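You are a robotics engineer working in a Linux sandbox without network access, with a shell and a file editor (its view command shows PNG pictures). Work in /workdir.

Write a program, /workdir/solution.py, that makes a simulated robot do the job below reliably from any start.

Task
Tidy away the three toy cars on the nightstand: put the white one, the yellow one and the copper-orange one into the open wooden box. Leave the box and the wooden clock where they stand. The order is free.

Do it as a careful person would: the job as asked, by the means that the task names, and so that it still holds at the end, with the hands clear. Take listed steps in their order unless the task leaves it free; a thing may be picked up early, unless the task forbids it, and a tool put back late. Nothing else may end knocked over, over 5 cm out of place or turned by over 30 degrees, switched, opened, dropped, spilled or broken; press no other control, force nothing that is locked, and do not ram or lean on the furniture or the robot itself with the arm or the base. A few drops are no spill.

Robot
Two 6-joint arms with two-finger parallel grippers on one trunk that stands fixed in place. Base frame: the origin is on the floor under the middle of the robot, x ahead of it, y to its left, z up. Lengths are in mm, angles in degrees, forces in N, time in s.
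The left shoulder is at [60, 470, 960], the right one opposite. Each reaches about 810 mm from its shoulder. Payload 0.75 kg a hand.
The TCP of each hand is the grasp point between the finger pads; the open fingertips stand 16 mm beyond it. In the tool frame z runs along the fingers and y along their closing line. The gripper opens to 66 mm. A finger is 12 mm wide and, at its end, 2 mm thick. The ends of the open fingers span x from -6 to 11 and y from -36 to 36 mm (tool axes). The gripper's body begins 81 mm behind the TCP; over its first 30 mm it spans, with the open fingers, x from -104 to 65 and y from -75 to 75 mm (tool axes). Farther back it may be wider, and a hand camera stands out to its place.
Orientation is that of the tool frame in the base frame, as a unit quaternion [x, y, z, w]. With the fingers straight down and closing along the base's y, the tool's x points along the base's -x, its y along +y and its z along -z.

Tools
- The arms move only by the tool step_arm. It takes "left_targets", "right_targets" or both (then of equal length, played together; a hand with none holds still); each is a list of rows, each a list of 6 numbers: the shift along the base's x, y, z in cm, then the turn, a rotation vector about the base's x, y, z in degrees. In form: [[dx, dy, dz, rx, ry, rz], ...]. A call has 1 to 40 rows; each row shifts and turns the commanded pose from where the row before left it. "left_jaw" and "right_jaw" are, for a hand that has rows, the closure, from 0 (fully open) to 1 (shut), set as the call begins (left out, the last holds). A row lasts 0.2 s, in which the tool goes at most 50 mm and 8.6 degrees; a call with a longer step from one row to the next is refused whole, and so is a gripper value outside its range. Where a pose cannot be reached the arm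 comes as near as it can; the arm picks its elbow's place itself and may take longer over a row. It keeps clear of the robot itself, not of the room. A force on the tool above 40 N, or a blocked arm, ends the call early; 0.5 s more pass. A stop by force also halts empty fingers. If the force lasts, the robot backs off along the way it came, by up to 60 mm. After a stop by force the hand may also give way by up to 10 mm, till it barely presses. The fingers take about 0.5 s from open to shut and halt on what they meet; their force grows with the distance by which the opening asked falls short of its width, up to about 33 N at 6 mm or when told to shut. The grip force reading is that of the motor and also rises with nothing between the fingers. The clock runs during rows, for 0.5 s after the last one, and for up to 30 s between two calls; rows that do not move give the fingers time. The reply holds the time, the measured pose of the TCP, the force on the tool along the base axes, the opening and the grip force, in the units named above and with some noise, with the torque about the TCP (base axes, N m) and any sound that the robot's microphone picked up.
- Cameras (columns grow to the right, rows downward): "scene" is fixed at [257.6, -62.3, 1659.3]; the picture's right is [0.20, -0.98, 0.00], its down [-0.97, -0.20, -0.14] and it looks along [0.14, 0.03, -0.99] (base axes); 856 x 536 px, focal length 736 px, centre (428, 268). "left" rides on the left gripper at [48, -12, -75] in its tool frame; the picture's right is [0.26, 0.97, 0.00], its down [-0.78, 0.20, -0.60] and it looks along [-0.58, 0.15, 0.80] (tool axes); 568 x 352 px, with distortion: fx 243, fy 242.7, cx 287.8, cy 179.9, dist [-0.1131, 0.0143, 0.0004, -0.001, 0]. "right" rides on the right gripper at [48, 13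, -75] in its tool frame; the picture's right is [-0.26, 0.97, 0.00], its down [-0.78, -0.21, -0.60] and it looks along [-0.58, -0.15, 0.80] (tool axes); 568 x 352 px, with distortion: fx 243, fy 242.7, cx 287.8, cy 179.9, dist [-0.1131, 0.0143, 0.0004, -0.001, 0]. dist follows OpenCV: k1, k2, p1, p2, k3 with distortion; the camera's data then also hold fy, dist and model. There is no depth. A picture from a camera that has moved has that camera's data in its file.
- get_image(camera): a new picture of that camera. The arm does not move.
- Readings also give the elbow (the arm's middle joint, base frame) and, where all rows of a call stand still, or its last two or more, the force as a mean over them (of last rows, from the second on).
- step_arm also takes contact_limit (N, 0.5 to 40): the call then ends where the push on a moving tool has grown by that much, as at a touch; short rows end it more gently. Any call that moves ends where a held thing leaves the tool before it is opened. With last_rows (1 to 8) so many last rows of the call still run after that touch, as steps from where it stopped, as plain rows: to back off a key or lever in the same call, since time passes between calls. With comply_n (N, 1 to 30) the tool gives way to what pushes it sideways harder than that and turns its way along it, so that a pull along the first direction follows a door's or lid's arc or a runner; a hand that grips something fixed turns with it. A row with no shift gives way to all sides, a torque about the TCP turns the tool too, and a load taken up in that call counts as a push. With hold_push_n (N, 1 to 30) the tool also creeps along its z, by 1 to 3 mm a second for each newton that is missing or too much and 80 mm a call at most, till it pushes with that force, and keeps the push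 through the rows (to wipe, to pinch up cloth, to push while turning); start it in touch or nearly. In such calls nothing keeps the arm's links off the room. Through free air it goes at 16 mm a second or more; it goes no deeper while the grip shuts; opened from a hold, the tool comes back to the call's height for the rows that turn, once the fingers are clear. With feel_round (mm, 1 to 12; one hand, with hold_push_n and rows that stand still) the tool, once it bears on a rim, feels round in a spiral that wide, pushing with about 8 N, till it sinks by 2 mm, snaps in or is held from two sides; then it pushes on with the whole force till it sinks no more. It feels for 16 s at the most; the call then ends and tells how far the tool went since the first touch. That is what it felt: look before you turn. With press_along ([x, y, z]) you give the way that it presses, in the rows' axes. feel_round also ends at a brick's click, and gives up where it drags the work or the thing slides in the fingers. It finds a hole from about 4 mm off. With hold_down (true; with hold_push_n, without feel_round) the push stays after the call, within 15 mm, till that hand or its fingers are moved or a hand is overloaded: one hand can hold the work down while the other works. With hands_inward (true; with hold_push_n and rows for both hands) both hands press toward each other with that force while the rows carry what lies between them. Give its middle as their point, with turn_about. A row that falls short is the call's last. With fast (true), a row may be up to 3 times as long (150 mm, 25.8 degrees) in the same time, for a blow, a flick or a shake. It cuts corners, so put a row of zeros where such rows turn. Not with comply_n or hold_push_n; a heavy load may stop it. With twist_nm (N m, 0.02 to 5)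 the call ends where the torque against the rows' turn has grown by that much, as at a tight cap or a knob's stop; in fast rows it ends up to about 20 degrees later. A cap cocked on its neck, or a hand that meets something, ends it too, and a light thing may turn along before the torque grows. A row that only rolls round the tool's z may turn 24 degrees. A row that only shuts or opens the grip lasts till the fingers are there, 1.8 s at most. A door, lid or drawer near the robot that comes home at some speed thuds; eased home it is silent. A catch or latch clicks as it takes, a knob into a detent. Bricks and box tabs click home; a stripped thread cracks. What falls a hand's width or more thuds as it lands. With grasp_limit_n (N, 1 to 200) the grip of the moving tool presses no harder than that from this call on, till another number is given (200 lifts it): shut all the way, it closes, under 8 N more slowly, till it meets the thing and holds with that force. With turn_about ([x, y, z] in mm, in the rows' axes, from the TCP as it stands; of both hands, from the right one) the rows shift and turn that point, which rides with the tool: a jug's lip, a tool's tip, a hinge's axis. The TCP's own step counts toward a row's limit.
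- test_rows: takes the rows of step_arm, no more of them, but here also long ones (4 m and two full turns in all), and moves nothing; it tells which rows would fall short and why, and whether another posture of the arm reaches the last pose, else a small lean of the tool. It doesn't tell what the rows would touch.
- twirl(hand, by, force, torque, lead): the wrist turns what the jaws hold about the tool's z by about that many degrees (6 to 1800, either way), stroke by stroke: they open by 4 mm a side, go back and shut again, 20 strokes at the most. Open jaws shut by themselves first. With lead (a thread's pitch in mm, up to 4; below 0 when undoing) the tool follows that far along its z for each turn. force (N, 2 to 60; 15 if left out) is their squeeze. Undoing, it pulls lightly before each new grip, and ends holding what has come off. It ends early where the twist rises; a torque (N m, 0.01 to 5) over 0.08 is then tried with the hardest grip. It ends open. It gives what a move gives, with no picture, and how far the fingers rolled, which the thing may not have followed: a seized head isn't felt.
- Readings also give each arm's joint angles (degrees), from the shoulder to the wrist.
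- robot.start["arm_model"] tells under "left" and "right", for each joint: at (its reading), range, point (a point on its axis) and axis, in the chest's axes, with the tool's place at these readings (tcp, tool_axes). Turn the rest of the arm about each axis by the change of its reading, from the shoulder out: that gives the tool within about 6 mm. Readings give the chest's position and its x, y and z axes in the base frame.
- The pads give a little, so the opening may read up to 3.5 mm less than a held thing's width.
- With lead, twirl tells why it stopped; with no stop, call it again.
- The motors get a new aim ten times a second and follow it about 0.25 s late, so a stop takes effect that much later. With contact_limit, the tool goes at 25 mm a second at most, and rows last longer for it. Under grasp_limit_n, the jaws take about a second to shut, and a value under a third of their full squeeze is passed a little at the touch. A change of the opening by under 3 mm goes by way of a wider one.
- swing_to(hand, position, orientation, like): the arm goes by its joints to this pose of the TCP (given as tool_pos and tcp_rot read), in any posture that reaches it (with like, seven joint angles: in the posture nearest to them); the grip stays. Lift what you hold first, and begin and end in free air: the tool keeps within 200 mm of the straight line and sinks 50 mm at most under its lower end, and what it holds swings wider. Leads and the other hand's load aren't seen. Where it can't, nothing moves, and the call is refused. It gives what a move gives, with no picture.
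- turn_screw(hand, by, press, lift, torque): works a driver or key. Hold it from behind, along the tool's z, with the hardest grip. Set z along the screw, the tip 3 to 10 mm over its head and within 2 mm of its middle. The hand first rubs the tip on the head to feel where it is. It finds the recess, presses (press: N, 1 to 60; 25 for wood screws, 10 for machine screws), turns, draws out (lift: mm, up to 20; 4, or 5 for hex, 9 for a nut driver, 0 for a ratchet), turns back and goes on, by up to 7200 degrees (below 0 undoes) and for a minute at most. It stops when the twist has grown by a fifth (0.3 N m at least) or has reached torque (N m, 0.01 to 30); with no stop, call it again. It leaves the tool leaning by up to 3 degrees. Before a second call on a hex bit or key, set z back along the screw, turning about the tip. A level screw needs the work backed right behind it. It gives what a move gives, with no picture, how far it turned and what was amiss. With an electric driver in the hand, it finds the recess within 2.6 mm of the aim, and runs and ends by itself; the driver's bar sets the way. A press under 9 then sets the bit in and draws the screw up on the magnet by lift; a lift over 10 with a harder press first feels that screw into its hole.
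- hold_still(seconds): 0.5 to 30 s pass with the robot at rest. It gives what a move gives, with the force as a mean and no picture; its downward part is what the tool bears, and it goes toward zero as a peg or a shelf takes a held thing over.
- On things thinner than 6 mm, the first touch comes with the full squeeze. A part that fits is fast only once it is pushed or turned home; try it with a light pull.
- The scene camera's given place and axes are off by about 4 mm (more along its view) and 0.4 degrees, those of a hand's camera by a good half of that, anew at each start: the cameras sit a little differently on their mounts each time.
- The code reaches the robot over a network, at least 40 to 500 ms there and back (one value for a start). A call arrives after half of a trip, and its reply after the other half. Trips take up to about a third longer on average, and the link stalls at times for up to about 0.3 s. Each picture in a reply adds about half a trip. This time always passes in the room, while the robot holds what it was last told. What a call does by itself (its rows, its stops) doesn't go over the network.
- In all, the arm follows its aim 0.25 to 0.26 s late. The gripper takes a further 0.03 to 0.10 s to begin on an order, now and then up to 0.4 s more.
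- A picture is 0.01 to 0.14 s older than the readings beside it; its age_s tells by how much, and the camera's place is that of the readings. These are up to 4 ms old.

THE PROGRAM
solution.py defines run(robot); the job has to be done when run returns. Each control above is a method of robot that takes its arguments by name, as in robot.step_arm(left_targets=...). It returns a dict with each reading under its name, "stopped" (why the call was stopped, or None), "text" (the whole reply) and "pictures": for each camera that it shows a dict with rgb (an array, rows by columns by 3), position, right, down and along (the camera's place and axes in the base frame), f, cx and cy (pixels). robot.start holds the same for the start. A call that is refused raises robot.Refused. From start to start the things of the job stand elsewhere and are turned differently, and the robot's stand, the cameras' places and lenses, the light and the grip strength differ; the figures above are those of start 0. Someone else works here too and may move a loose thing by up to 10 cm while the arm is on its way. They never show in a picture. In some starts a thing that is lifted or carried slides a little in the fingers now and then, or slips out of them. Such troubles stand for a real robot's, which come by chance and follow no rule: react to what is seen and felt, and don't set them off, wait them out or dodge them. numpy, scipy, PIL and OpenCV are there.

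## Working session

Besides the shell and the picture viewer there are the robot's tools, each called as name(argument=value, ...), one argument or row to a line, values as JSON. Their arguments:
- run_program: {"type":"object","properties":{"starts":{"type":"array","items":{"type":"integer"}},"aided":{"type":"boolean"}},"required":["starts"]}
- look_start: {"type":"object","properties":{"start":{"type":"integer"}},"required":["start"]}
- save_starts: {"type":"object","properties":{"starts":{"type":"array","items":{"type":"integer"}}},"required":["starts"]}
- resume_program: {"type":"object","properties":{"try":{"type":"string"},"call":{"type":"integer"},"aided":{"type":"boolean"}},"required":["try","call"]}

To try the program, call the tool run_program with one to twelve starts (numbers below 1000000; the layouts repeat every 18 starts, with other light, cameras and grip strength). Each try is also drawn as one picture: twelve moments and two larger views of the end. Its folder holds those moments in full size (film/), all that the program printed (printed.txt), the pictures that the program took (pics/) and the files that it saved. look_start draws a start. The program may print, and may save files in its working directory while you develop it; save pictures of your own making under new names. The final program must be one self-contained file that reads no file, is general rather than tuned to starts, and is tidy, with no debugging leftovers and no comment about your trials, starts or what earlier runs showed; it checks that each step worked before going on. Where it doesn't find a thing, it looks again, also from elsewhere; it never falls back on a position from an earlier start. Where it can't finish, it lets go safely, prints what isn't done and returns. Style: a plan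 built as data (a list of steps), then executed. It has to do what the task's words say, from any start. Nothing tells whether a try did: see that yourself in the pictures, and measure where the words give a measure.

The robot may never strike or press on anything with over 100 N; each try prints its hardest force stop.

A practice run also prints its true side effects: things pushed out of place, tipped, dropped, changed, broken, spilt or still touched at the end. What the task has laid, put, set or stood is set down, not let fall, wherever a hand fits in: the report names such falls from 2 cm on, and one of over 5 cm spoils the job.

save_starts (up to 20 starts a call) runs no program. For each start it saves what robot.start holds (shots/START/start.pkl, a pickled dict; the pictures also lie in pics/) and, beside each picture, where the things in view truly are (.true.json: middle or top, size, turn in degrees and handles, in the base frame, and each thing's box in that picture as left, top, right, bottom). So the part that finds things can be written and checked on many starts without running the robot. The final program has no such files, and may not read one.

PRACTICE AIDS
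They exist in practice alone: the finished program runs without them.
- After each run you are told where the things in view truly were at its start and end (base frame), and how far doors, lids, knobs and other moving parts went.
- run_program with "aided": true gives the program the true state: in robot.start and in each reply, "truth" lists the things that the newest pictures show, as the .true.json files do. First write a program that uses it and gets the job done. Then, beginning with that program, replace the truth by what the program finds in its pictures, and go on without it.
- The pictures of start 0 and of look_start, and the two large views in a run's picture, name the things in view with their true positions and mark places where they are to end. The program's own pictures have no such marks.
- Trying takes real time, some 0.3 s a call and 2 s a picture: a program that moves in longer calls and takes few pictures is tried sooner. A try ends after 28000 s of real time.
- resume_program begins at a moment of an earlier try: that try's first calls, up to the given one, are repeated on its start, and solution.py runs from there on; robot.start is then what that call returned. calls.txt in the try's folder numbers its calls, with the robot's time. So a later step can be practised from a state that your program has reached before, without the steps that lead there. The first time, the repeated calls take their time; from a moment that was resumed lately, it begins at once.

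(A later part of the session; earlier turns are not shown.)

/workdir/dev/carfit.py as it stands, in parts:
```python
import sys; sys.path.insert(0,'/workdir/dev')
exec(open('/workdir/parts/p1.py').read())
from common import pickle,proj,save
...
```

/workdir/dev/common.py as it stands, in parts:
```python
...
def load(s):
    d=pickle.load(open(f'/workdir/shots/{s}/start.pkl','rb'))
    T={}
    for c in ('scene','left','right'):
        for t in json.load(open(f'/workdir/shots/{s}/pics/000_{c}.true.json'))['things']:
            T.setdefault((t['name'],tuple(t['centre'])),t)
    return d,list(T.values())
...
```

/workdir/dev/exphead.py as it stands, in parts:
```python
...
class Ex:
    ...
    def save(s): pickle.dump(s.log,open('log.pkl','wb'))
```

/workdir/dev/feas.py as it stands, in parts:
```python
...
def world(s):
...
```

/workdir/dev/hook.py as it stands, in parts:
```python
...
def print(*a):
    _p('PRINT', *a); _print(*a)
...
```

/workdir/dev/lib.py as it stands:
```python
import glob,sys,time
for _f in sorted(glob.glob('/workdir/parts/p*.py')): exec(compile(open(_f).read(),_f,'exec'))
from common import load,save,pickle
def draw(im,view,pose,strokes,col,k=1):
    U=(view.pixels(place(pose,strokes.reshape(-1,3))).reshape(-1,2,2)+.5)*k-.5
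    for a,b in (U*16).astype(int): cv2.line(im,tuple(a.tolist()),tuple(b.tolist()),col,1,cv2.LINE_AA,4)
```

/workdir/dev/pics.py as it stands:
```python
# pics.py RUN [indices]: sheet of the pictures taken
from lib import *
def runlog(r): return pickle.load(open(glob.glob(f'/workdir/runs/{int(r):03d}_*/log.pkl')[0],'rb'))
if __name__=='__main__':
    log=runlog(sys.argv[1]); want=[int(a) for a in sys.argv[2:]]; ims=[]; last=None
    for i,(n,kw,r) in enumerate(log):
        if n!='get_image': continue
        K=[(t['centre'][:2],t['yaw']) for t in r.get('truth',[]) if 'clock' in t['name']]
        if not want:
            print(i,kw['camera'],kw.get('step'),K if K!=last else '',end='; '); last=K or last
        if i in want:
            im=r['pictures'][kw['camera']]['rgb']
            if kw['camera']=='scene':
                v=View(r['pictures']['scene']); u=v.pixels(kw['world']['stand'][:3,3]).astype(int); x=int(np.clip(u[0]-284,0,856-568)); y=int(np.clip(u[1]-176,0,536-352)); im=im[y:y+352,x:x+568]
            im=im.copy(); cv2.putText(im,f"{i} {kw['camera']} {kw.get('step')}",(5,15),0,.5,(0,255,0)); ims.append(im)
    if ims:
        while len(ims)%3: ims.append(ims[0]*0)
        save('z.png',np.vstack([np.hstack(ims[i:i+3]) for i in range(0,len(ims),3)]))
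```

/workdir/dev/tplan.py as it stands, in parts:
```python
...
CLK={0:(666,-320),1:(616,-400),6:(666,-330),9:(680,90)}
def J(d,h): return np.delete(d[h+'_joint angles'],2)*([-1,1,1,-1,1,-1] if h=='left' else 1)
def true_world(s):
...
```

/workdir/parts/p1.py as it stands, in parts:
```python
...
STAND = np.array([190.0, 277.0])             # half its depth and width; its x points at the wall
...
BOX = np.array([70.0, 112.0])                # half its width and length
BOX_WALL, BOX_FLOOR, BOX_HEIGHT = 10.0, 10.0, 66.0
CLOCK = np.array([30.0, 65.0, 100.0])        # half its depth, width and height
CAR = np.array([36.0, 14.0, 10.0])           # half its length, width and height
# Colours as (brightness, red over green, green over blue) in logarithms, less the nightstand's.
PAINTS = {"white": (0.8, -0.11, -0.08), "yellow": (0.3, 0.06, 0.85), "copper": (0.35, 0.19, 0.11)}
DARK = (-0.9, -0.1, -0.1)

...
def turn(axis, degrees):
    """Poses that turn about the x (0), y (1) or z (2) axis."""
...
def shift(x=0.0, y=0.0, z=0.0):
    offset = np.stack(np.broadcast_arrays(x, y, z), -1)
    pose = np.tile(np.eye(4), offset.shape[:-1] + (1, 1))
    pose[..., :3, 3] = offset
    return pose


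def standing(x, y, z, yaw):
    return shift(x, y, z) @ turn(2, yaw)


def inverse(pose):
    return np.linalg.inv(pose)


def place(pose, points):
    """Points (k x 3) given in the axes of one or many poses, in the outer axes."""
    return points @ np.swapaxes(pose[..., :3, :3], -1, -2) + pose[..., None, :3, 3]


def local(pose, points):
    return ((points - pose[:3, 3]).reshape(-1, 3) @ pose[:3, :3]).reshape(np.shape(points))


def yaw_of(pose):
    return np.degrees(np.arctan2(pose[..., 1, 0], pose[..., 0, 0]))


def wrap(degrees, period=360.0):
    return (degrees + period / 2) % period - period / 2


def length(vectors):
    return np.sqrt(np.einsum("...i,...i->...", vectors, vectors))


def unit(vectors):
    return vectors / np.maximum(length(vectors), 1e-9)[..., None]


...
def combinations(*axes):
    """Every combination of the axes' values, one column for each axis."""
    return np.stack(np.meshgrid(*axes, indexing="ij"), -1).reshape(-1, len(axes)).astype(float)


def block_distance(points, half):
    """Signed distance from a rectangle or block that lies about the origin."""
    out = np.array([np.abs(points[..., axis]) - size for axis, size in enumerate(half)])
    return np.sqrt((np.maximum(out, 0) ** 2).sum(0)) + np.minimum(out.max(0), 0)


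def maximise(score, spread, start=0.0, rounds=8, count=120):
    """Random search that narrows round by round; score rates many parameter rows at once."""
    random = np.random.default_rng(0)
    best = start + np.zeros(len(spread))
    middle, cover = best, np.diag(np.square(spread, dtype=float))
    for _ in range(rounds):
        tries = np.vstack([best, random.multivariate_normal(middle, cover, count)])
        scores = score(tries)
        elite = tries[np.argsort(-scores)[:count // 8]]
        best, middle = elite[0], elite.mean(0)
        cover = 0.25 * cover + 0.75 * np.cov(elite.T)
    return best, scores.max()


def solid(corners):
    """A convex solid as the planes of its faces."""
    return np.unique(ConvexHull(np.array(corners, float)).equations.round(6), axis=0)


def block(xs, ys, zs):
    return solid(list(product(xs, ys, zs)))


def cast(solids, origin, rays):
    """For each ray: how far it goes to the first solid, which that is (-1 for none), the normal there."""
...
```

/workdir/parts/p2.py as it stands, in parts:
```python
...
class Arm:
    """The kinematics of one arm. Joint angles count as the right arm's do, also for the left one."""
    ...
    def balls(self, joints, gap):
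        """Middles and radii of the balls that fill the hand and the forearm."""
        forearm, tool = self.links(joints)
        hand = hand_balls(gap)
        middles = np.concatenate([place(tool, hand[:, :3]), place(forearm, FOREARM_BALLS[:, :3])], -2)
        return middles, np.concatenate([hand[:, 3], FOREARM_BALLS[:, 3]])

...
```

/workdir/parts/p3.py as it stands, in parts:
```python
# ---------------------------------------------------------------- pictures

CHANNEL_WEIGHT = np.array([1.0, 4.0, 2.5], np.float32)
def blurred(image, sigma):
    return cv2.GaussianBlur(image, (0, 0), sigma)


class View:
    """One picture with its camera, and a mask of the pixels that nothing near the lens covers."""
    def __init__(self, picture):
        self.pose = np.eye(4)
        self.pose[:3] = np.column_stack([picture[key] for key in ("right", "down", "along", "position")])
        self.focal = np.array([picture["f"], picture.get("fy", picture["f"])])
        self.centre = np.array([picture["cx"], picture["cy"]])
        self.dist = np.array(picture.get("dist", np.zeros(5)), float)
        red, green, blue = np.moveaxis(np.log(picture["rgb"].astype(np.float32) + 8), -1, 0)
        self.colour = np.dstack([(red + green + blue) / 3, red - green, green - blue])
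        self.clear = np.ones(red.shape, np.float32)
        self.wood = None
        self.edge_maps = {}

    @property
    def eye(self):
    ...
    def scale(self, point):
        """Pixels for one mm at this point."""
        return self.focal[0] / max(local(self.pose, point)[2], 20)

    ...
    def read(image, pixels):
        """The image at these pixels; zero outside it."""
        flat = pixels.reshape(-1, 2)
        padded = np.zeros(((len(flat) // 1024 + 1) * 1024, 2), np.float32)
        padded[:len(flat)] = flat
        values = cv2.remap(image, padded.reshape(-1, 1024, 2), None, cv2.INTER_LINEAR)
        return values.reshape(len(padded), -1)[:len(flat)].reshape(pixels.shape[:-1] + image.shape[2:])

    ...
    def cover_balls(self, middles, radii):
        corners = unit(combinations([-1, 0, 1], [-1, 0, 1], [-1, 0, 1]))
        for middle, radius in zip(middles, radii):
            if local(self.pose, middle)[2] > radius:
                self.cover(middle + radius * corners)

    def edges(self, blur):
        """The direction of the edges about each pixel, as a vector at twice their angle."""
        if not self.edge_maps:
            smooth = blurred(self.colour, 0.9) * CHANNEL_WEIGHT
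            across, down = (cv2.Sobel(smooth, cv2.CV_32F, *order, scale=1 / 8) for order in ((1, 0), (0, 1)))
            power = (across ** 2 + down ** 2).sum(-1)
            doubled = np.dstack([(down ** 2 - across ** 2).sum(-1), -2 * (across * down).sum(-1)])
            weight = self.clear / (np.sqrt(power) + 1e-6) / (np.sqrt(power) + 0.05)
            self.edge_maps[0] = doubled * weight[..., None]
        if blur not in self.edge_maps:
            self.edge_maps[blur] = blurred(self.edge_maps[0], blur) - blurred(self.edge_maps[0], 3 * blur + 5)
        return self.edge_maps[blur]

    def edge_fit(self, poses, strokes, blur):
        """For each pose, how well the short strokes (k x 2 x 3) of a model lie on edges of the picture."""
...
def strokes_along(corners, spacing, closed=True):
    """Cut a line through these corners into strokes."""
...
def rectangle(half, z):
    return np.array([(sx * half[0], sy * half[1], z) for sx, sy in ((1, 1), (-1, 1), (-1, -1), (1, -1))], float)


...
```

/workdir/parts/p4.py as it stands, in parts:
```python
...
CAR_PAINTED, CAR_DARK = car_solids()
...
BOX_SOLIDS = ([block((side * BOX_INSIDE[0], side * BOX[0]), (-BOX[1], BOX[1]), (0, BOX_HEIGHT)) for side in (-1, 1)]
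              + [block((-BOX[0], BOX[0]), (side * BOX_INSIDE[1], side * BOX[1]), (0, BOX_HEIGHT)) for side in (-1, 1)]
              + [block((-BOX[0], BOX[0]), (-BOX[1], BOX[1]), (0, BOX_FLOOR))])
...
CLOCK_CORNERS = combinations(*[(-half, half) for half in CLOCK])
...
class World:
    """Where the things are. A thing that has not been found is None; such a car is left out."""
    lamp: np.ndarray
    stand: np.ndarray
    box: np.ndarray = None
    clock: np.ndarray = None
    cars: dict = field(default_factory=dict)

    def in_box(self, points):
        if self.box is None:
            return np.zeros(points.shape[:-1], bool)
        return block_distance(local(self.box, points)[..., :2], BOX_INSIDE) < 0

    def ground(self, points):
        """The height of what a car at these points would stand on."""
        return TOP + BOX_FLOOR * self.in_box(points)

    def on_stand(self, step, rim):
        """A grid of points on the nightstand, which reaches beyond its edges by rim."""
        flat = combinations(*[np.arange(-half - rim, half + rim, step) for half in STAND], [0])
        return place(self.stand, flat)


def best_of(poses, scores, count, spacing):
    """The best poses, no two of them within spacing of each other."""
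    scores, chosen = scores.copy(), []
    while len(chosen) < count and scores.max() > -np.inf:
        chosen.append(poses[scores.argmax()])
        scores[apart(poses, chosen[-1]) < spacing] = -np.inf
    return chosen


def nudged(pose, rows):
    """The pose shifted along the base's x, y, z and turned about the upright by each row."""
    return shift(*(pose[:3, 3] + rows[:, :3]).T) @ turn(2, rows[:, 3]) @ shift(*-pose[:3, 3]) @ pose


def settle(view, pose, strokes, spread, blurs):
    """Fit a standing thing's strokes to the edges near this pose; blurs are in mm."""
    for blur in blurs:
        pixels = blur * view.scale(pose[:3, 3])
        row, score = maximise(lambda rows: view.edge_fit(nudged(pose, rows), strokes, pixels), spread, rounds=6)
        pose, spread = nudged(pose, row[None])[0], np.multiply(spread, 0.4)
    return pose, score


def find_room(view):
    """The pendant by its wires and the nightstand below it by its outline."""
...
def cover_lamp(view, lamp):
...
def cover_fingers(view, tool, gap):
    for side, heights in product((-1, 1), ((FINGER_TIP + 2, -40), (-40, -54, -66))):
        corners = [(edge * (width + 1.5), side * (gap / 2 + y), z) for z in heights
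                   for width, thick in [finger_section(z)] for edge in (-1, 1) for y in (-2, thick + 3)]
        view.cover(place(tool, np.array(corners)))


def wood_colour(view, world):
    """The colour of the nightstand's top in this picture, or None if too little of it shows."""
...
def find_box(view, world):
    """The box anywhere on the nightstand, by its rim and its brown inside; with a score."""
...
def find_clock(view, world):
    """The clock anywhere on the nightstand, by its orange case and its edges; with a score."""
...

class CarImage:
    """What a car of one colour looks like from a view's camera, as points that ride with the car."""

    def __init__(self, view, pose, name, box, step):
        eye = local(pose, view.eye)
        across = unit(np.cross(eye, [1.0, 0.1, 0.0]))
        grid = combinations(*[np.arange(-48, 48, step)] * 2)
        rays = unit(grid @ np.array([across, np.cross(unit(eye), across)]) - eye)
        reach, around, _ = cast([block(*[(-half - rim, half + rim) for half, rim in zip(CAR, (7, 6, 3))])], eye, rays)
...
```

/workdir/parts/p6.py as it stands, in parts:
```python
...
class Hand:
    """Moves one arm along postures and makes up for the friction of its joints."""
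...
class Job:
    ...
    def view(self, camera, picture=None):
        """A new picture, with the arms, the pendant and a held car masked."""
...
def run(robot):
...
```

View /workdir/start0/pics/000_scene.png

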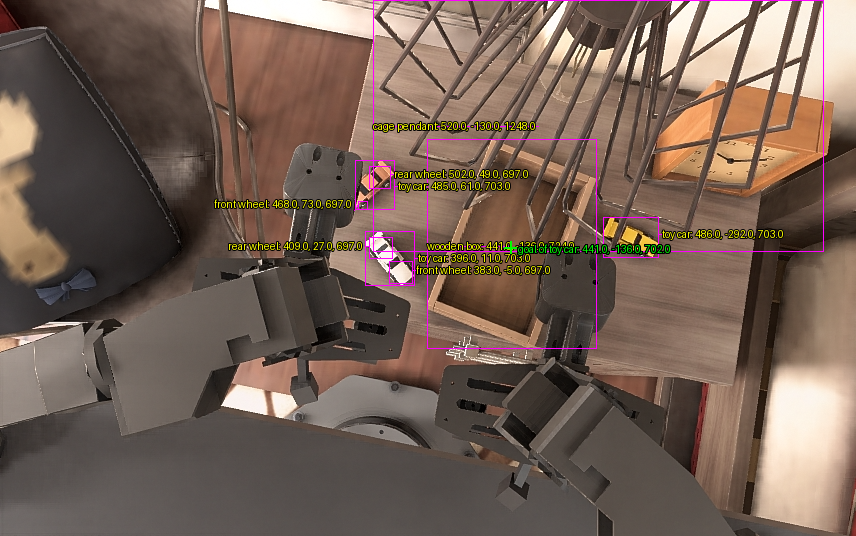

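```bash
cd /workdir && cp -r parts dev/parts_v1 && python - <<'EOF'
import re
p='parts/p1.py'; s=open(p).read()
s=s.replace("BOX_WALL, BOX_FLOOR, BOX_HEIGHT = 10.0, 10.0, 66.0","BOX_WALL, BOX_FLOOR, BOX_HEIGHT = 10.0, 8.0, 66.0")
s=s.replace('''PAINTS = {"white": (0.8, -0.11, -0.08), "yellow": (0.3, 0.06, 0.85), "copper": (0.35, 0.19, 0.11)}
DARK = (-0.9, -0.1, -0.1)''','''PAINTS = {"white": (0.8, -0.10, -0.07), "yellow": (0.4, 0.06, 0.82), "copper": (0.33, 0.21, 0.12)}
DARK = (-0.8, -0.07, -0.06)
BOX_WOOD = (-0.45, 0.12, 0.13)''')
open(p,'w').write(s)

p='parts/p4.py'; s=open(p).read()
head,tail=s.split('class CarImage:')
head=head.replace('''    cars: dict = field(default_factory=dict)
''','''    cars: dict = field(default_factory=dict)
    rolls: dict = field(default_factory=dict)       # how far each car has rolled over from its pose
''')
head=head.replace('''        return place(self.stand, flat)
''','''        return place(self.stand, flat)

    def shows(self, eye, points):
        """Which of these points neither the walls of the box nor the clock hide from this eye."""
        shown = np.ones(len(points), bool)
        for pose, solids in ((self.box, BOX_SOLIDS[:4]), (self.clock, [solid(1.1 * CLOCK_CORNERS)])):
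            if pose is not None:
                rays = local(pose, points) - local(pose, eye)
                shown &= cast(solids, local(pose, eye), unit(rays))[0] > length(rays) - 6
        return shown
''')
head=head.replace('''def nudged(pose, rows):
    """The pose shifted along the base's x, y, z and turned about the upright by each row."""
    return shift(*(pose[:3, 3] + rows[:, :3]).T) @ turn(2, rows[:, 3]) @ shift(*-pose[:3, 3]) @ pose
''','''def nudged(pose, x, y, z, yaw, pitch=0.0):
    return pose @ shift(x, y, z) @ turn(2, yaw) @ turn(1, pitch)
''')
head=head.replace("view.edge_fit(nudged(pose, rows), strokes, pixels), spread, rounds=6)","view.edge_fit(nudged(pose, *rows.T), strokes, pixels), spread)")
head=head.replace("nudged(pose, row[None])[0]","nudged(pose, *row)")
tail='''# ---------------------------------------------------------------- finding the cars

CAR_SURROUND = block(*[(-half - rim, half + rim) for half, rim in zip(CAR, (7, 6, 3))])
# For each ground and paint, the colours of the four parts of a car's image: ground, top, flank, dark.
LIVERIES = CHANNEL_WEIGHT * np.array([[(ground, paint, np.add(paint, (-0.22, 0, 0)), DARK) for paint in PAINTS.values()]
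                                      for ground in ((0, 0, 0), BOX_WOOD)], np.float32)


def level_grid(pose, half, step):
    """A grid of points in the xy plane of a pose, with a point at its origin."""
    xs, ys = (step * np.arange(-(size // step), size // step + 1) for size in half)
    return place(pose, combinations(xs, ys, [0])).reshape(len(xs), len(ys), 3)


def car_image(eye, pose, roll, grid):
    """Look at a car through a grid: the point met, in the pose's axes, and a flag for each of the four parts."""
    body = shift(0, 0, (CAR[1] - CAR[2]) * bool(roll % 180)) @ turn(0, roll)
    eye = local(pose @ body, eye)
    rays = unit(local(pose @ body, grid.reshape(-1, 3)) - eye)
    reach, met, normal = cast(CAR_PAINTED + CAR_DARK, eye, rays)
    part = np.select([met >= len(CAR_PAINTED), met < 0, normal @ body[2, :3] > 0.5], [3, 0, 1], 2)
    parts = (part[:, None] == np.arange(4)) & (cast([CAR_SURROUND], eye, rays)[1] == 0)[:, None]
    passing = np.clip(-(rays[:, 1:] @ eye[1:]) / (rays[:, 1:] ** 2).sum(1), length(eye) - 30, length(eye) + 30)
    return place(body, eye + rays * np.where(met < 0, passing, reach)[:, None]), parts.astype(np.float32)


def car_scores(sums, parts, boxed):
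    """How well each paint correlates with each of many patches of a picture, from the sums of its moments
    over the four parts. A patch counts for less where little of the car shows.
    """
    shown = np.minimum(sums[:, 1:3, 4].sum(1) / (0.6 * parts[:, 1:3].sum() + 1e-6), 1)
    sums = sums / (sums[..., 4].sum(1) + 1e-3)[:, None, None]
    shares, mean = sums[..., 4], sums[..., :3].sum(1)
    common = np.tensordot(sums[..., :3] - shares[..., None] * mean[:, None], LIVERIES, ((1, 2), (2, 3)))
    own = np.tensordot(shares, length(LIVERIES) ** 2, (1, 2)) - length(np.tensordot(shares, LIVERIES, (1, 2))) ** 2
    seen = sums[..., 3].sum(1) - length(mean) ** 2
    scores = (common / np.sqrt(np.abs(own) + 1e-3))[np.arange(len(sums)), np.asarray(boxed, int)]
    return scores * np.sqrt(np.abs(shown) / (np.abs(seen) + 0.02))[:, None]


def settle_car(view, world, name, pose, roll, spread, blurs):
    """Fit a car near this pose; returns its pose and a score, which is zero if another paint fits better."""
    def scores(rows):
        seen = view.read(moments, view.pixels(place(nudged(pose, *rows.T), points)))
        return car_scores(unhidden.T @ seen, parts, world.in_box(pose[:3, 3]))

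    paint = list(PAINTS).index(name)
    for blur in blurs:
        points, parts = car_image(view.eye, pose, roll, level_grid(pose, (56, 44), 0.8 + 0.8 * blur))
        points, parts = points[parts.any(1)], parts[parts.any(1)]
        unhidden = parts * world.shows(view.eye, place(pose, points))[:, None]
        moments = view.moments(0.7 * blur * view.scale(pose[:3, 3]))
        row, score = maximise(lambda rows: scores(rows)[:, paint], spread, count=64)
        score *= scores(row[None]).argmax() == paint
        pose, spread = nudged(pose, *row), np.multiply(spread, 0.5)
    return pose, score


def find_cars(view, world, names, area, half, roll=0):
    """Search a rectangle of the nightstand for these cars, rolled over so far; returns a pose and a score for each."""
    step = 3.0
    grid = level_grid(area, np.add(half, 40), step)
    grid[..., 2] = world.ground(grid) + CAR[2]
    points, pixels = grid.reshape(-1, 3), view.pixels(grid)
    shown = world.shows(view.eye, points).reshape(grid.shape[:2])
    seen = view.read(view.clear, pixels) * shown > 0
    middle = grid[seen].mean(0) if seen.any() else area[:3, 3]
    plan = view.read(view.moments(1.3 * view.scale(middle)), pixels) * shown[..., None]
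    possible = ((block_distance(local(area, points), half) <= 0) & (block_distance(local(world.stand, points), STAND) < 0)
                & (blurred(seen.astype(np.float32), 4).ravel() > 0.2))
    if not possible.any():
        return {name: (None, 0.0) for name in names}
    points, frame = points[possible], standing(*middle, yaw_of(area))
    boxed, window, yaws, scores = world.in_box(points), level_grid(frame, (48, 48), step), np.arange(0, 360, 18), []
    for yaw in yaws:
        parts = car_image(view.eye, frame @ turn(2, yaw), roll, window)[1]
        sums = [cv2.filter2D(plan, -1, part.reshape(window.shape[:2])).reshape(-1, 5)[possible] for part in parts.T]
        scores.append(car_scores(np.stack(sums, 1), parts, boxed))
    found = {}
    for name in names:
        fits = np.array(scores)[..., list(PAINTS).index(name)]
        poses = standing(*points.T, yaw_of(area) + yaws[fits.argmax(0)])
        likely = fits.max(0) >= min(0.75 * fits.max(), fits.max())
        rough = [settle_car(view, world, name, pose @ turn(2, nose), roll, [4, 3, 0, 7], [2.5])
                 for pose in best_of(poses[likely], fits.max(0)[likely], 3, 25) for nose in (0, 180)]
        found[name] = settle_car(view, world, name, max(rough, key=lambda fit: fit[1])[0], roll, [1.5, 1.5, 0, 3], [1.0])
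    return found
'''
open(p,'w').write(head+tail)

p='parts/p3.py'; s=open(p).read()
s=s.replace('''        self.edge_maps = {}

    @property''','''        self.edge_maps, self.moment_maps = {}, {}

    @property''')
s=s.replace('''    def edges(self, blur):''','''    def moments(self, blur):
        """For each pixel its blurred colour, the square of that, and 1; zeros where it is masked."""
        blur = round(max(blur, 0.4) * 3) / 3
        if blur not in self.moment_maps:
            clear = self.clear[..., None]
            colour = blurred((self.colour - self.wood) * CHANNEL_WEIGHT * clear, blur)
            colour /= blurred(self.clear, blur)[..., None] + 1e-3
            self.moment_maps[blur] = np.dstack([colour, length(colour) ** 2, clear]) * clear
        return self.moment_maps[blur]

    def edges(self, blur):''')
open(p,'w').write(s)
p='parts/p1.py'; s=open(p).read()
s=s.replace("def maximise(score, spread, start=0.0, rounds=8, count=120):","def maximise(score, spread, count=96):").replace("best = start + np.zeros(len(spread))","best = np.zeros(len(spread))").replace("for _ in range(rounds):","for _ in range(6):")
open(p,'w').write(s)
EOF
cat > dev/tcars.py <<'EOF'
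# tcars.py: car finder on the raw starts (true room), or on the pictures of runs: tcars.py r RUN...
from pics import *
def J(d,h): return np.delete(d[h+'_joint angles'],2)*([-1,1,1,-1,1,-1] if h=='left' else 1)
def rep(found,T):
    out=''
    for n,(c,sc) in found.items():
        if c is None: out+=f' {n[0]} none'; continue
        C=[t for t in T if 'toy' in t['name']]
        if not C: out+=f' {n[0]} {sc:.2f} nocars'; continue
        C=min(C,key=lambda t:np.hypot(*(c[:2,3]-t['centre'][:2]))); d=np.hypot(*(c[:2,3]-C['centre'][:2]))
        out+=f" {n[0]} {sc:.2f} {d:3.0f}/{wrap(yaw_of(c)-C['yaw'],180):3.0f}{'!' if (d>25)==(sc>.5) else ' '}"
    return out
def room(s):
    import os
    f=f'/workdir/dev/out/room{s}.pkl'; d,T=load(s); v=View(d['pictures']['scene'])
    for h in('left','right'): v.cover_balls(*Arm(h,d).balls(J(d,h),66))
    if not os.path.exists(f):
        w=find_room(v)[0]; cover_lamp(v,w.lamp); v.wood=wood_colour(v,w); w.box=find_box(v,w)[0]; k,sc=find_clock(v,w); w.clock=k if sc>.2 else None
        pickle.dump((w.lamp,w.stand,w.box,w.clock),open(f,'wb'))
    w=World(*pickle.load(open(f,'rb'))); cover_lamp(v,w.lamp); v.wood=wood_colour(v,w)
    return v,w,T
def one(s):
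    v,w,T=room(s); t0=time.time(); out=f'{s:3d}'+rep(find_cars(v,w,PAINTS,w.stand,STAND),T)+f' t {time.time()-t0:.1f}'
    if ROLL:
        for r in (90,180,270): out+=f' |{r}'+rep(find_cars(v,w,PAINTS,w.stand,STAND,r),T)
    return out
def runview(log,i):
    n,kw,r=log[i]; cam=kw['camera']; v=View(r['pictures'][cam]); w=World(**kw['world']); st=log[0][2]
    for h,H in kw['hands'].items():
        if h==cam: cover_fingers(v,v.pose@inverse(Hand(type('R',(),{'start':st}),h).own_view.pose),H['gap'])
        else: v.cover_balls(*Arm(h,st).balls(H['joints'],H['gap']))
    if cam=='scene': cover_lamp(v,w.lamp)
    v.wood=wood_colour(v,w)
    if v.wood is None: v.wood=np.median(v.colour.reshape(-1,3),0)
    return v,w,r.get('truth') or []
def two(a):
    R,i=a; log=LOGS[R]; v,w,T=runview(log,i); t0=time.time(); kw=log[i][1]
    out=f"{R} {i:3d} {kw['camera'][0]} {kw['step'][:8]:8}"+rep(find_cars(v,w,PAINTS,w.stand,STAND),T)+f' t {time.time()-t0:.1f}'
    if ROLL:
        for r in (90,180,270): out+=f' |{r}'+rep(find_cars(v,w,PAINTS,w.stand,STAND,r),T)
    return out
ROLL='-r' in sys.argv; A=[a for a in sys.argv[1:] if a!='-r']
if __name__=='__main__':
    from multiprocessing import Pool
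    cv2.setNumThreads(1)
    if A and A[0]=='r':
        LOGS={R:runlog(R) for R in A[1:]}
        jobs=[(R,i) for R,l in LOGS.items() for i,(n,kw,r) in enumerate(l) if n=='get_image' and kw.get('world') and kw['world']['box'] is not None]
        for o in Pool(2).imap(two,jobs): print(o,flush=True)
    else:
        for o in Pool(2).imap(one,[int(a) for a in A] or range(36)): print(o,flush=True)
EOF
cd dev; export OMP_NUM_THREADS=1 OPENBLAS_NUM_THREADS=1; time python tcars.py r 6 -r
```

```text
6  12 r close_in w 0.78   3/  1  y 0.00 127/-50  c 0.00 123/-47  t 2.5 |90 w 0.49 189/ 59  y 0.00 135/ 12  c 0.00 107/ 89  |180 w 0.60 205/ 41! y 0.00 134/-85  c 0.33 130/-54  |270 w 0.33 168/ 22  y 0.00 122/-51  c 0.21 108/-55 
6  14 r close_in w 0.73   2/  2  y 0.00 108/ 87  c 0.33 108/ 87  t 3.3 |90 w 0.50 126/ 51! y 0.00 116/-78  c 0.31 118/-72  |180 w 0.56  78/ 84! y 0.00 131/-90  c 0.28 132/ 88  |270 w 0.55 128/ 55! y 0.00 113/-88  c 0.31 118/-73 
6  16 r close_in w 0.73   2/  1  y 0.00 111/ 84  c 0.23 107/ 73  t 3.2 |90 w 0.35  13/  2! y 0.00 115/-60  c 0.28 112/-86  |180 w 0.55  81/ 85! y 0.00 121/-70  c 0.21  57/ -3  |270 w 0.36  34/ -0  y 0.00 127/-68  c 0.37 108/ 87 
6  29 r aim_at_b w 0.38   9/-39! y 0.00  63/ 75  c 0.00  63/ 72  t 3.3 |90 w 0.38  52/ 85  y 0.00  53/ 86  c 0.11 212/-44  |180 w 0.43 144/-53  y 0.00  57/ 68  c 0.00  56/ 71  |270 w 0.17  65/-21  y 0.00  53/ 86  c 0.09 218/-20 
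6  45 r confirm  w 0.85   2/ -0  y 0.00   2/ -0! c 0.00   2/ -0! t 2.9 |90 w 0.23  71/-29  y 0.00 178/-17  c 0.30  78/-35  |180 w 0.74   3/ -1  y 0.00 129/-18  c 0.00   2/ -1! |270 w 0.38  64/-36  y 0.00 178/-17  c 0.23  62/ 20 
6  48 s look     w 0.84  10/  0  y 0.64  13/  2  c 0.60   9/ -1  t 3.0 |90 w 0.27 158/-18  y 0.38  18/ 73! c 0.33 109/ 81  |180 w 0.74   9/  2  y 0.66  11/  6  c 0.55  10/ -2  |270 w 0.34 159/-12  y 0.38  19/ 77! c 0.32 110/ 79 
6  52 l close_in w 0.30  55/ 43  y 0.00   3/  3! c 0.73   3/  3  t 2.8 |90 w 0.23  51/-87  y 0.00  38/-74  c 0.30  36/-83  |180 w 0.36  53/ 46  y 0.00   3/  3! c 0.58   4/  3  |270 w 0.23  57/-22  y 0.06 161/ 39  c 0.31  10/ 42!
6  54 l close_in w 0.21 168/-40  y 0.00   3/  3! c 0.66   3/  3  t 3.4 |90 w 0.61 216/-46! y 0.00  34/ 43  c 0.39   5/-86! |180 w 0.34  51/ 19  y 0.00   5/  3! c 0.56   5/  3  |270 w 0.62 217/-45! y 0.00  41/ 33  c 0.30  35/-74 
6  77 l confirm  w 0.19 123/-15  y 0.00   6/  2! c 0.72   6/  2  t 3.4 |90 w 0.26 123/ -1  y -0.00 106/ 22  c 0.29  38/-55  |180 w 0.30 119/-21  y 0.00   6/  2! c 0.57   6/  2  |270 w 0.34 121/  0  y -0.00 102/ 28  c 0.24  56/-22 
6  80 s look     w 0.84  10/  0  y 0.64  13/  2  c 0.63   8/ -1  t 2.9 |90 w 0.29  93/ 23  y 0.43  19/ 75! c 0.27 107/ 84  |180 w 0.74   9/  2  y 0.66  11/  6  c 0.55   9/ -1  |270 w 0.36  92/ 24  y 0.39  19/ 76! c 0.27 108/ 83 
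6  85 r close_in w 0.42 231/-27  y 0.00  92/-77  c 0.45 137/-84  t 3.6 |90 w 0.63 250/ 36! y 0.00  90/ 84  c 0.34  93/ 86  |180 w 0.28 235/ 81  y 0.00 102/-85  c 0.69 107/-86! |270 w 0.64 250/ 27! y 0.00  60/-62  c 0.00  90/-87 
6  88 r close_in w 0.33 211/-30  y 0.00 111/ 68  c 0.37  26/-82  t 4.3 |90 w 0.64 250/ 31! y 0.00 143/-78  c 0.43   6/  1! |180 w 0.39 228/-60  y 0.00   4/  1! c 0.58   4/  1  |270 w 0.64 250/ 35! y 0.00 143/-78  c 0.33  24/-52!
6 100 r aim_at_b w 0.88   3/  1  y 0.00 118/ 28  c 0.43 118/ 27  t 3.3 |90 w 0.25  74/-27  y 0.00 127/ 19  c 0.48 150/ 77  |180 w 0.73   3/  3  y 0.00 119/  5  c 0.43 147/ 14  |270 w 0.24  73/-32  y 0.00 123/ 17  c 0.50 127/ 21 
6 112 r confirm  w 0.89   3/  1  y 0.00 146/ 56  c 0.72   3/  0  t 3.2 |90 w 0.26  71/-29  y 0.00 159/-79  c 0.34 151/ 89  |180 w 0.74   3/  3  y 0.00 162/-62  c 0.58   4/ -0  |270 w 0.56  17/  5  y 0.00 169/ 77  c 0.35 157/-83 
6 115 s look     w 0.84  10/  0  y 0.64  13/  2  c 0.57   9/ -0  t 2.8 |90 w 0.26  51/-20  y 0.36  81/ 72  c 0.28  90/ 51  |180 w 0.74   9/  2  y 0.67  11/  6  c 0.50  10/  1! |270 w 0.35  53/-14  y 0.38  19/ 77! c 0.27  93/ 56 
6 121 r look     w 0.80   9/ -0  y 0.78  10/  2  c 0.40  90/ 52  t 3.0 |90 w 0.51   6/ -5  y 0.29  18/ -5! c 0.36 130/ 53  |180 w 0.73   9/ -3  y 0.76  11/  2  c 0.51 152/ 70! |270 w 0.42   4/  2! y 0.38  12/  1! c 0.42  89/ 53 
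6 128 r close_in w 0.34  75/-52  y 0.86   3/  1  c 0.38  94/ 54  t 3.3 |90 w 0.49  53/-64  y 0.38   2/ -3! c 0.11  89/ 39  |180 w 0.42  30/ 65  y 0.78   3/ -0  c 0.37  92/ 53  |270 w 0.47  54/-67  y 0.36   4/ -5! c 0.24  86/ 48 
6 130 r close_in w 0.43 130/ 37  y 0.86   3/  0  c 0.35  61/  2  t 3.3 |90 w 0.33 111/-68  y 0.35  14/  5! c 0.34  66/ 74  |180 w 0.38 110/-53  y 0.79   4/  0  c 0.39  61/ -0  |270 w 0.35  84/ 77  y 0.31  14/  9! c 0.25  72/ 13 
6 145 r aim_at_b w 0.87   3/ -0  y 0.37  39/ 70  c 0.00   3/ -1! t 3.5 |90 w 0.53   5/ -1  y 0.25  36/ 83  c 0.32  48/ 83  |180 w 0.80   2/  0  y 0.49  30/-56  c 0.29  48/-25  |270 w 0.53   8/  1  y 0.36  71/-13  c 0.00  88/ 70 
6 160 r confirm  w 0.89   3/  1  y 0.85   3/  0  c 0.65   3/ -1  t 2.9 |90 w 0.42  14/ -2! y 0.40   2/ -3! c 0.36   4/-12! |180 w 0.80   2/ -0  y 0.74   4/ -1  c 0.45   4/ -3! |270 w 0.44  14/  1! y 0.40  34/ 27  c 0.38  10/-26!
6 164 s look     w 0.84  10/  0  y 0.59   9/  4  c 0.56   9/ -0  t 2.9 |90 w 0.22  51/-20  y 0.29  30/-84  c -0.00 233/ 73  |180 w 0.75   9/  2  y 0.65   9/  4  c 0.51  10/  1  |270 w 0.30  54/-14  y 0.30  15/  1! c -0.00 232/ 72 
6 169 r look     w 0.83   9/ -1  y 0.52  11/ -0  c 0.40 221/ 71  t 3.3 |90 w 0.51   6/ -5  y 0.48  16/ -8! c 0.36 246/ 72  |180 w 0.76   9/ -3  y 0.57  13/  0  c 0.43 273/-73  |270 w 0.44   8/ -6! y 0.49  15/  0! c 0.43 219/ 72 
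6 177 r close_in w 0.18 253/ 58  y 0.00 241/ 79  c 0.29 179/-51  t 3.8 |90 w 0.11 279/ 32  y 0.26 211/-28  c 0.46 210/ -7  |180 w 0.39 293/ 86  y 0.00 264/ 89  c 0.60 271/ 89! |270 w 0.07 282/ 25  y 0.28 212/-23  c 0.46 210/ -8 
6 181 s look     w 0.84  10/  0  y 0.60   9/  4  c 0.56   9/ -0  t 3.7 |90 w 0.38   5/  1! y 0.29  29/-84  c -0.00 233/ 74  |180 w 0.75   9/  2  y 0.65   9/  4  c 0.50  10/  1  |270 w 0.37   4/  1! y 0.30  16/  1! c -0.00 232/ 72 
6 187 r look     w 0.83   9/ -1  y 0.47  10/  1! c 0.40 221/ 71  t 3.4 |90 w 0.52   6/ -5  y 0.41  17/ -9! c 0.36 246/ 72  |180 w 0.76   9/ -3  y 0.50  13/  3! c 0.50 264/-88! |270 w 0.45   8/ -6! y 0.42  19/  4! c 0.42 219/ 72 
6 195 r close_in w 0.32 264/-16  y 0.00 256/ 72  c 0.46 256/ 71  t 3.4 |90 w 0.54 218/-25! y 0.00 220/ 66  c 0.30 215/ 67  |180 w 0.36 215/-21  y 0.00 251/ 72  c 0.57 257/ 74! |270 w 0.50 215/-14  y 0.00 221/ 67  c 0.29 215/ 66 
6 199 s look     w 0.84  10/  0  y 0.59   9/  4  c 0.56  10/  0  t 2.7 |90 w 0.38   5/  1! y 0.29  29/-83  c 0.40  34/-13  |180 w 0.75   9/  2  y 0.64   9/  4  c 0.51  10/  1  |270 w 0.38   4/  1! y 0.30  16/  1! c 0.37  34/-13 
6 205 r look     w 0.82   8/ -1  y 0.54  10/ -1  c 0.39 225/ 67  t 3.1 |90 w 0.52   6/ -6  y 0.50  16/ -9  c 0.37 246/ 67  |180 w 0.75   9/ -3  y 0.59  13/  1  c 0.47 261/ 87  |270 w 0.43   4/  1! y 0.52  16/  2  c 0.35 274/-87 
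6 212 r close_in w 0.66 110/ 66! y 0.02  70/-76  c 0.41 298/ -9  t 3.8 |90 w 0.71  99/-57! y 0.03 252/ 55  c 0.42  99/ 50  |180 w 0.69  97/ 73! y 0.00 256/ 83  c 0.29 239/ 63  |270 w 0.61 101/-52! y 0.00  97/ 40  c 0.19 237/ 57 
6 215 s look     w 0.84  10/  0  y 0.60   9/  4  c 0.56   9/ -0  t 2.8 |90 w 0.38   5/  2! y 0.29  29/-83  c -0.00 238/ 70  |180 w 0.75   9/  1  y 0.65   9/  4  c 0.51  10/  1  |270 w 0.36   3/ -0! y 0.30  16/  3! c -0.00 238/ 69 
6 219 r look     w 0.83   9/ -0  y 0.46  11/  0! c 0.39 225/ 67  t 3.3 |90 w 0.51   6/ -5  y 0.42  17/ -9! c 0.37 246/ 67  |180 w 0.76   9/ -3  y 0.50  13/  1  c 0.43 261/ 86  |270 w 0.45   8/ -6! y 0.46  19/  3! c 0.43 223/ 68 
real	3m22.083s
user	6m20.390s
sys	0m3.137s
```

```bash
cd /workdir/dev; export OMP_NUM_THREADS=1 OPENBLAS_NUM_THREADS=1; cat > t1.py <<'EOF'
from tcars import *
cv2.setNumThreads(1)
log=runlog(6); ims=[]
for i,rolls in ((12,(0,180)),(14,(0,270)),(54,(0,90)),(85,(0,90,180)),(88,(0,90)),(112,(0,270)),(177,(180,)),(212,(0,90)),(121,(0,180))):
    v,w,T=runview(log,i); im=log[i][2]['pictures'][log[i][1]['camera']]['rgb'].copy()
    for r in rolls:
        for n,(c,sc) in find_cars(v,w,PAINTS,w.stand,STAND,r).items():
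            if sc>.42:
                draw(im,v,c,strokes_along(rectangle(CAR,0),99),(255,0,0) if r else (0,255,0)); cv2.putText(im,f'{n[0]}{r} {sc:.2f}',tuple(v.pixels(c[:3,3]).astype(int).tolist()),0,.45,(0,255,255))
    draw(im,v,w.stand,strokes_along(rectangle(STAND,0),20),(0,0,255)); cv2.putText(im,str(i),(5,15),0,.5,(0,255,0)); ims.append(im)
save('z.png',np.vstack([np.hstack(ims[i:i+3]) for i in range(0,9,3)]))
import cProfile,pstats
v,w,T=runview(log,48); cProfile.run('find_cars(v,w,PAINTS,w.stand,STAND)','/tmp/p'); pstats.Stats('/tmp/p').sort_stats('tottime').print_stats(14)
EOF
python t1.py | cut -c1-150
```

```text
Mon Dec 21 20:31:17 2026    /tmp/p

         47834 function calls in 3.114 seconds

   Ordered by: internal time
   List reduced from 209 to 14 due to restriction <14>

   ncalls  tottime  percall  cumtime  percall filename:lineno(function)
       80    1.100    0.014    1.100    0.014 {filter2D}
     1929    0.311    0.000    0.311    0.000 {method 'reduce' of 'numpy.ufunc' objects}
       78    0.273    0.004    0.406    0.005 /workdir/parts/p3.py:29(pixels)
       12    0.215    0.018    0.317    0.026 /workdir/parts/p3.py:65(moments)
      132    0.151    0.001    0.152    0.001 /workdir/parts/p1.py:67(place)
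       97    0.151    0.002    0.430    0.004 /workdir/parts/p4.py:211(car_scores)
       86    0.136    0.002    0.277    0.003 /workdir/parts/p1.py:130(cast)
      305    0.107    0.000    0.109    0.000 /workdir/parts/p1.py:72(local)
        1    0.091    0.091    3.113    3.113 /workdir/parts/p4.py:243(find_cars)
      439    0.077    0.000    0.077    0.000 {built-in method numpy._core._multiarray_umath.c_einsum}
       79    0.066    0.001    0.066    0.001 {remap}
```

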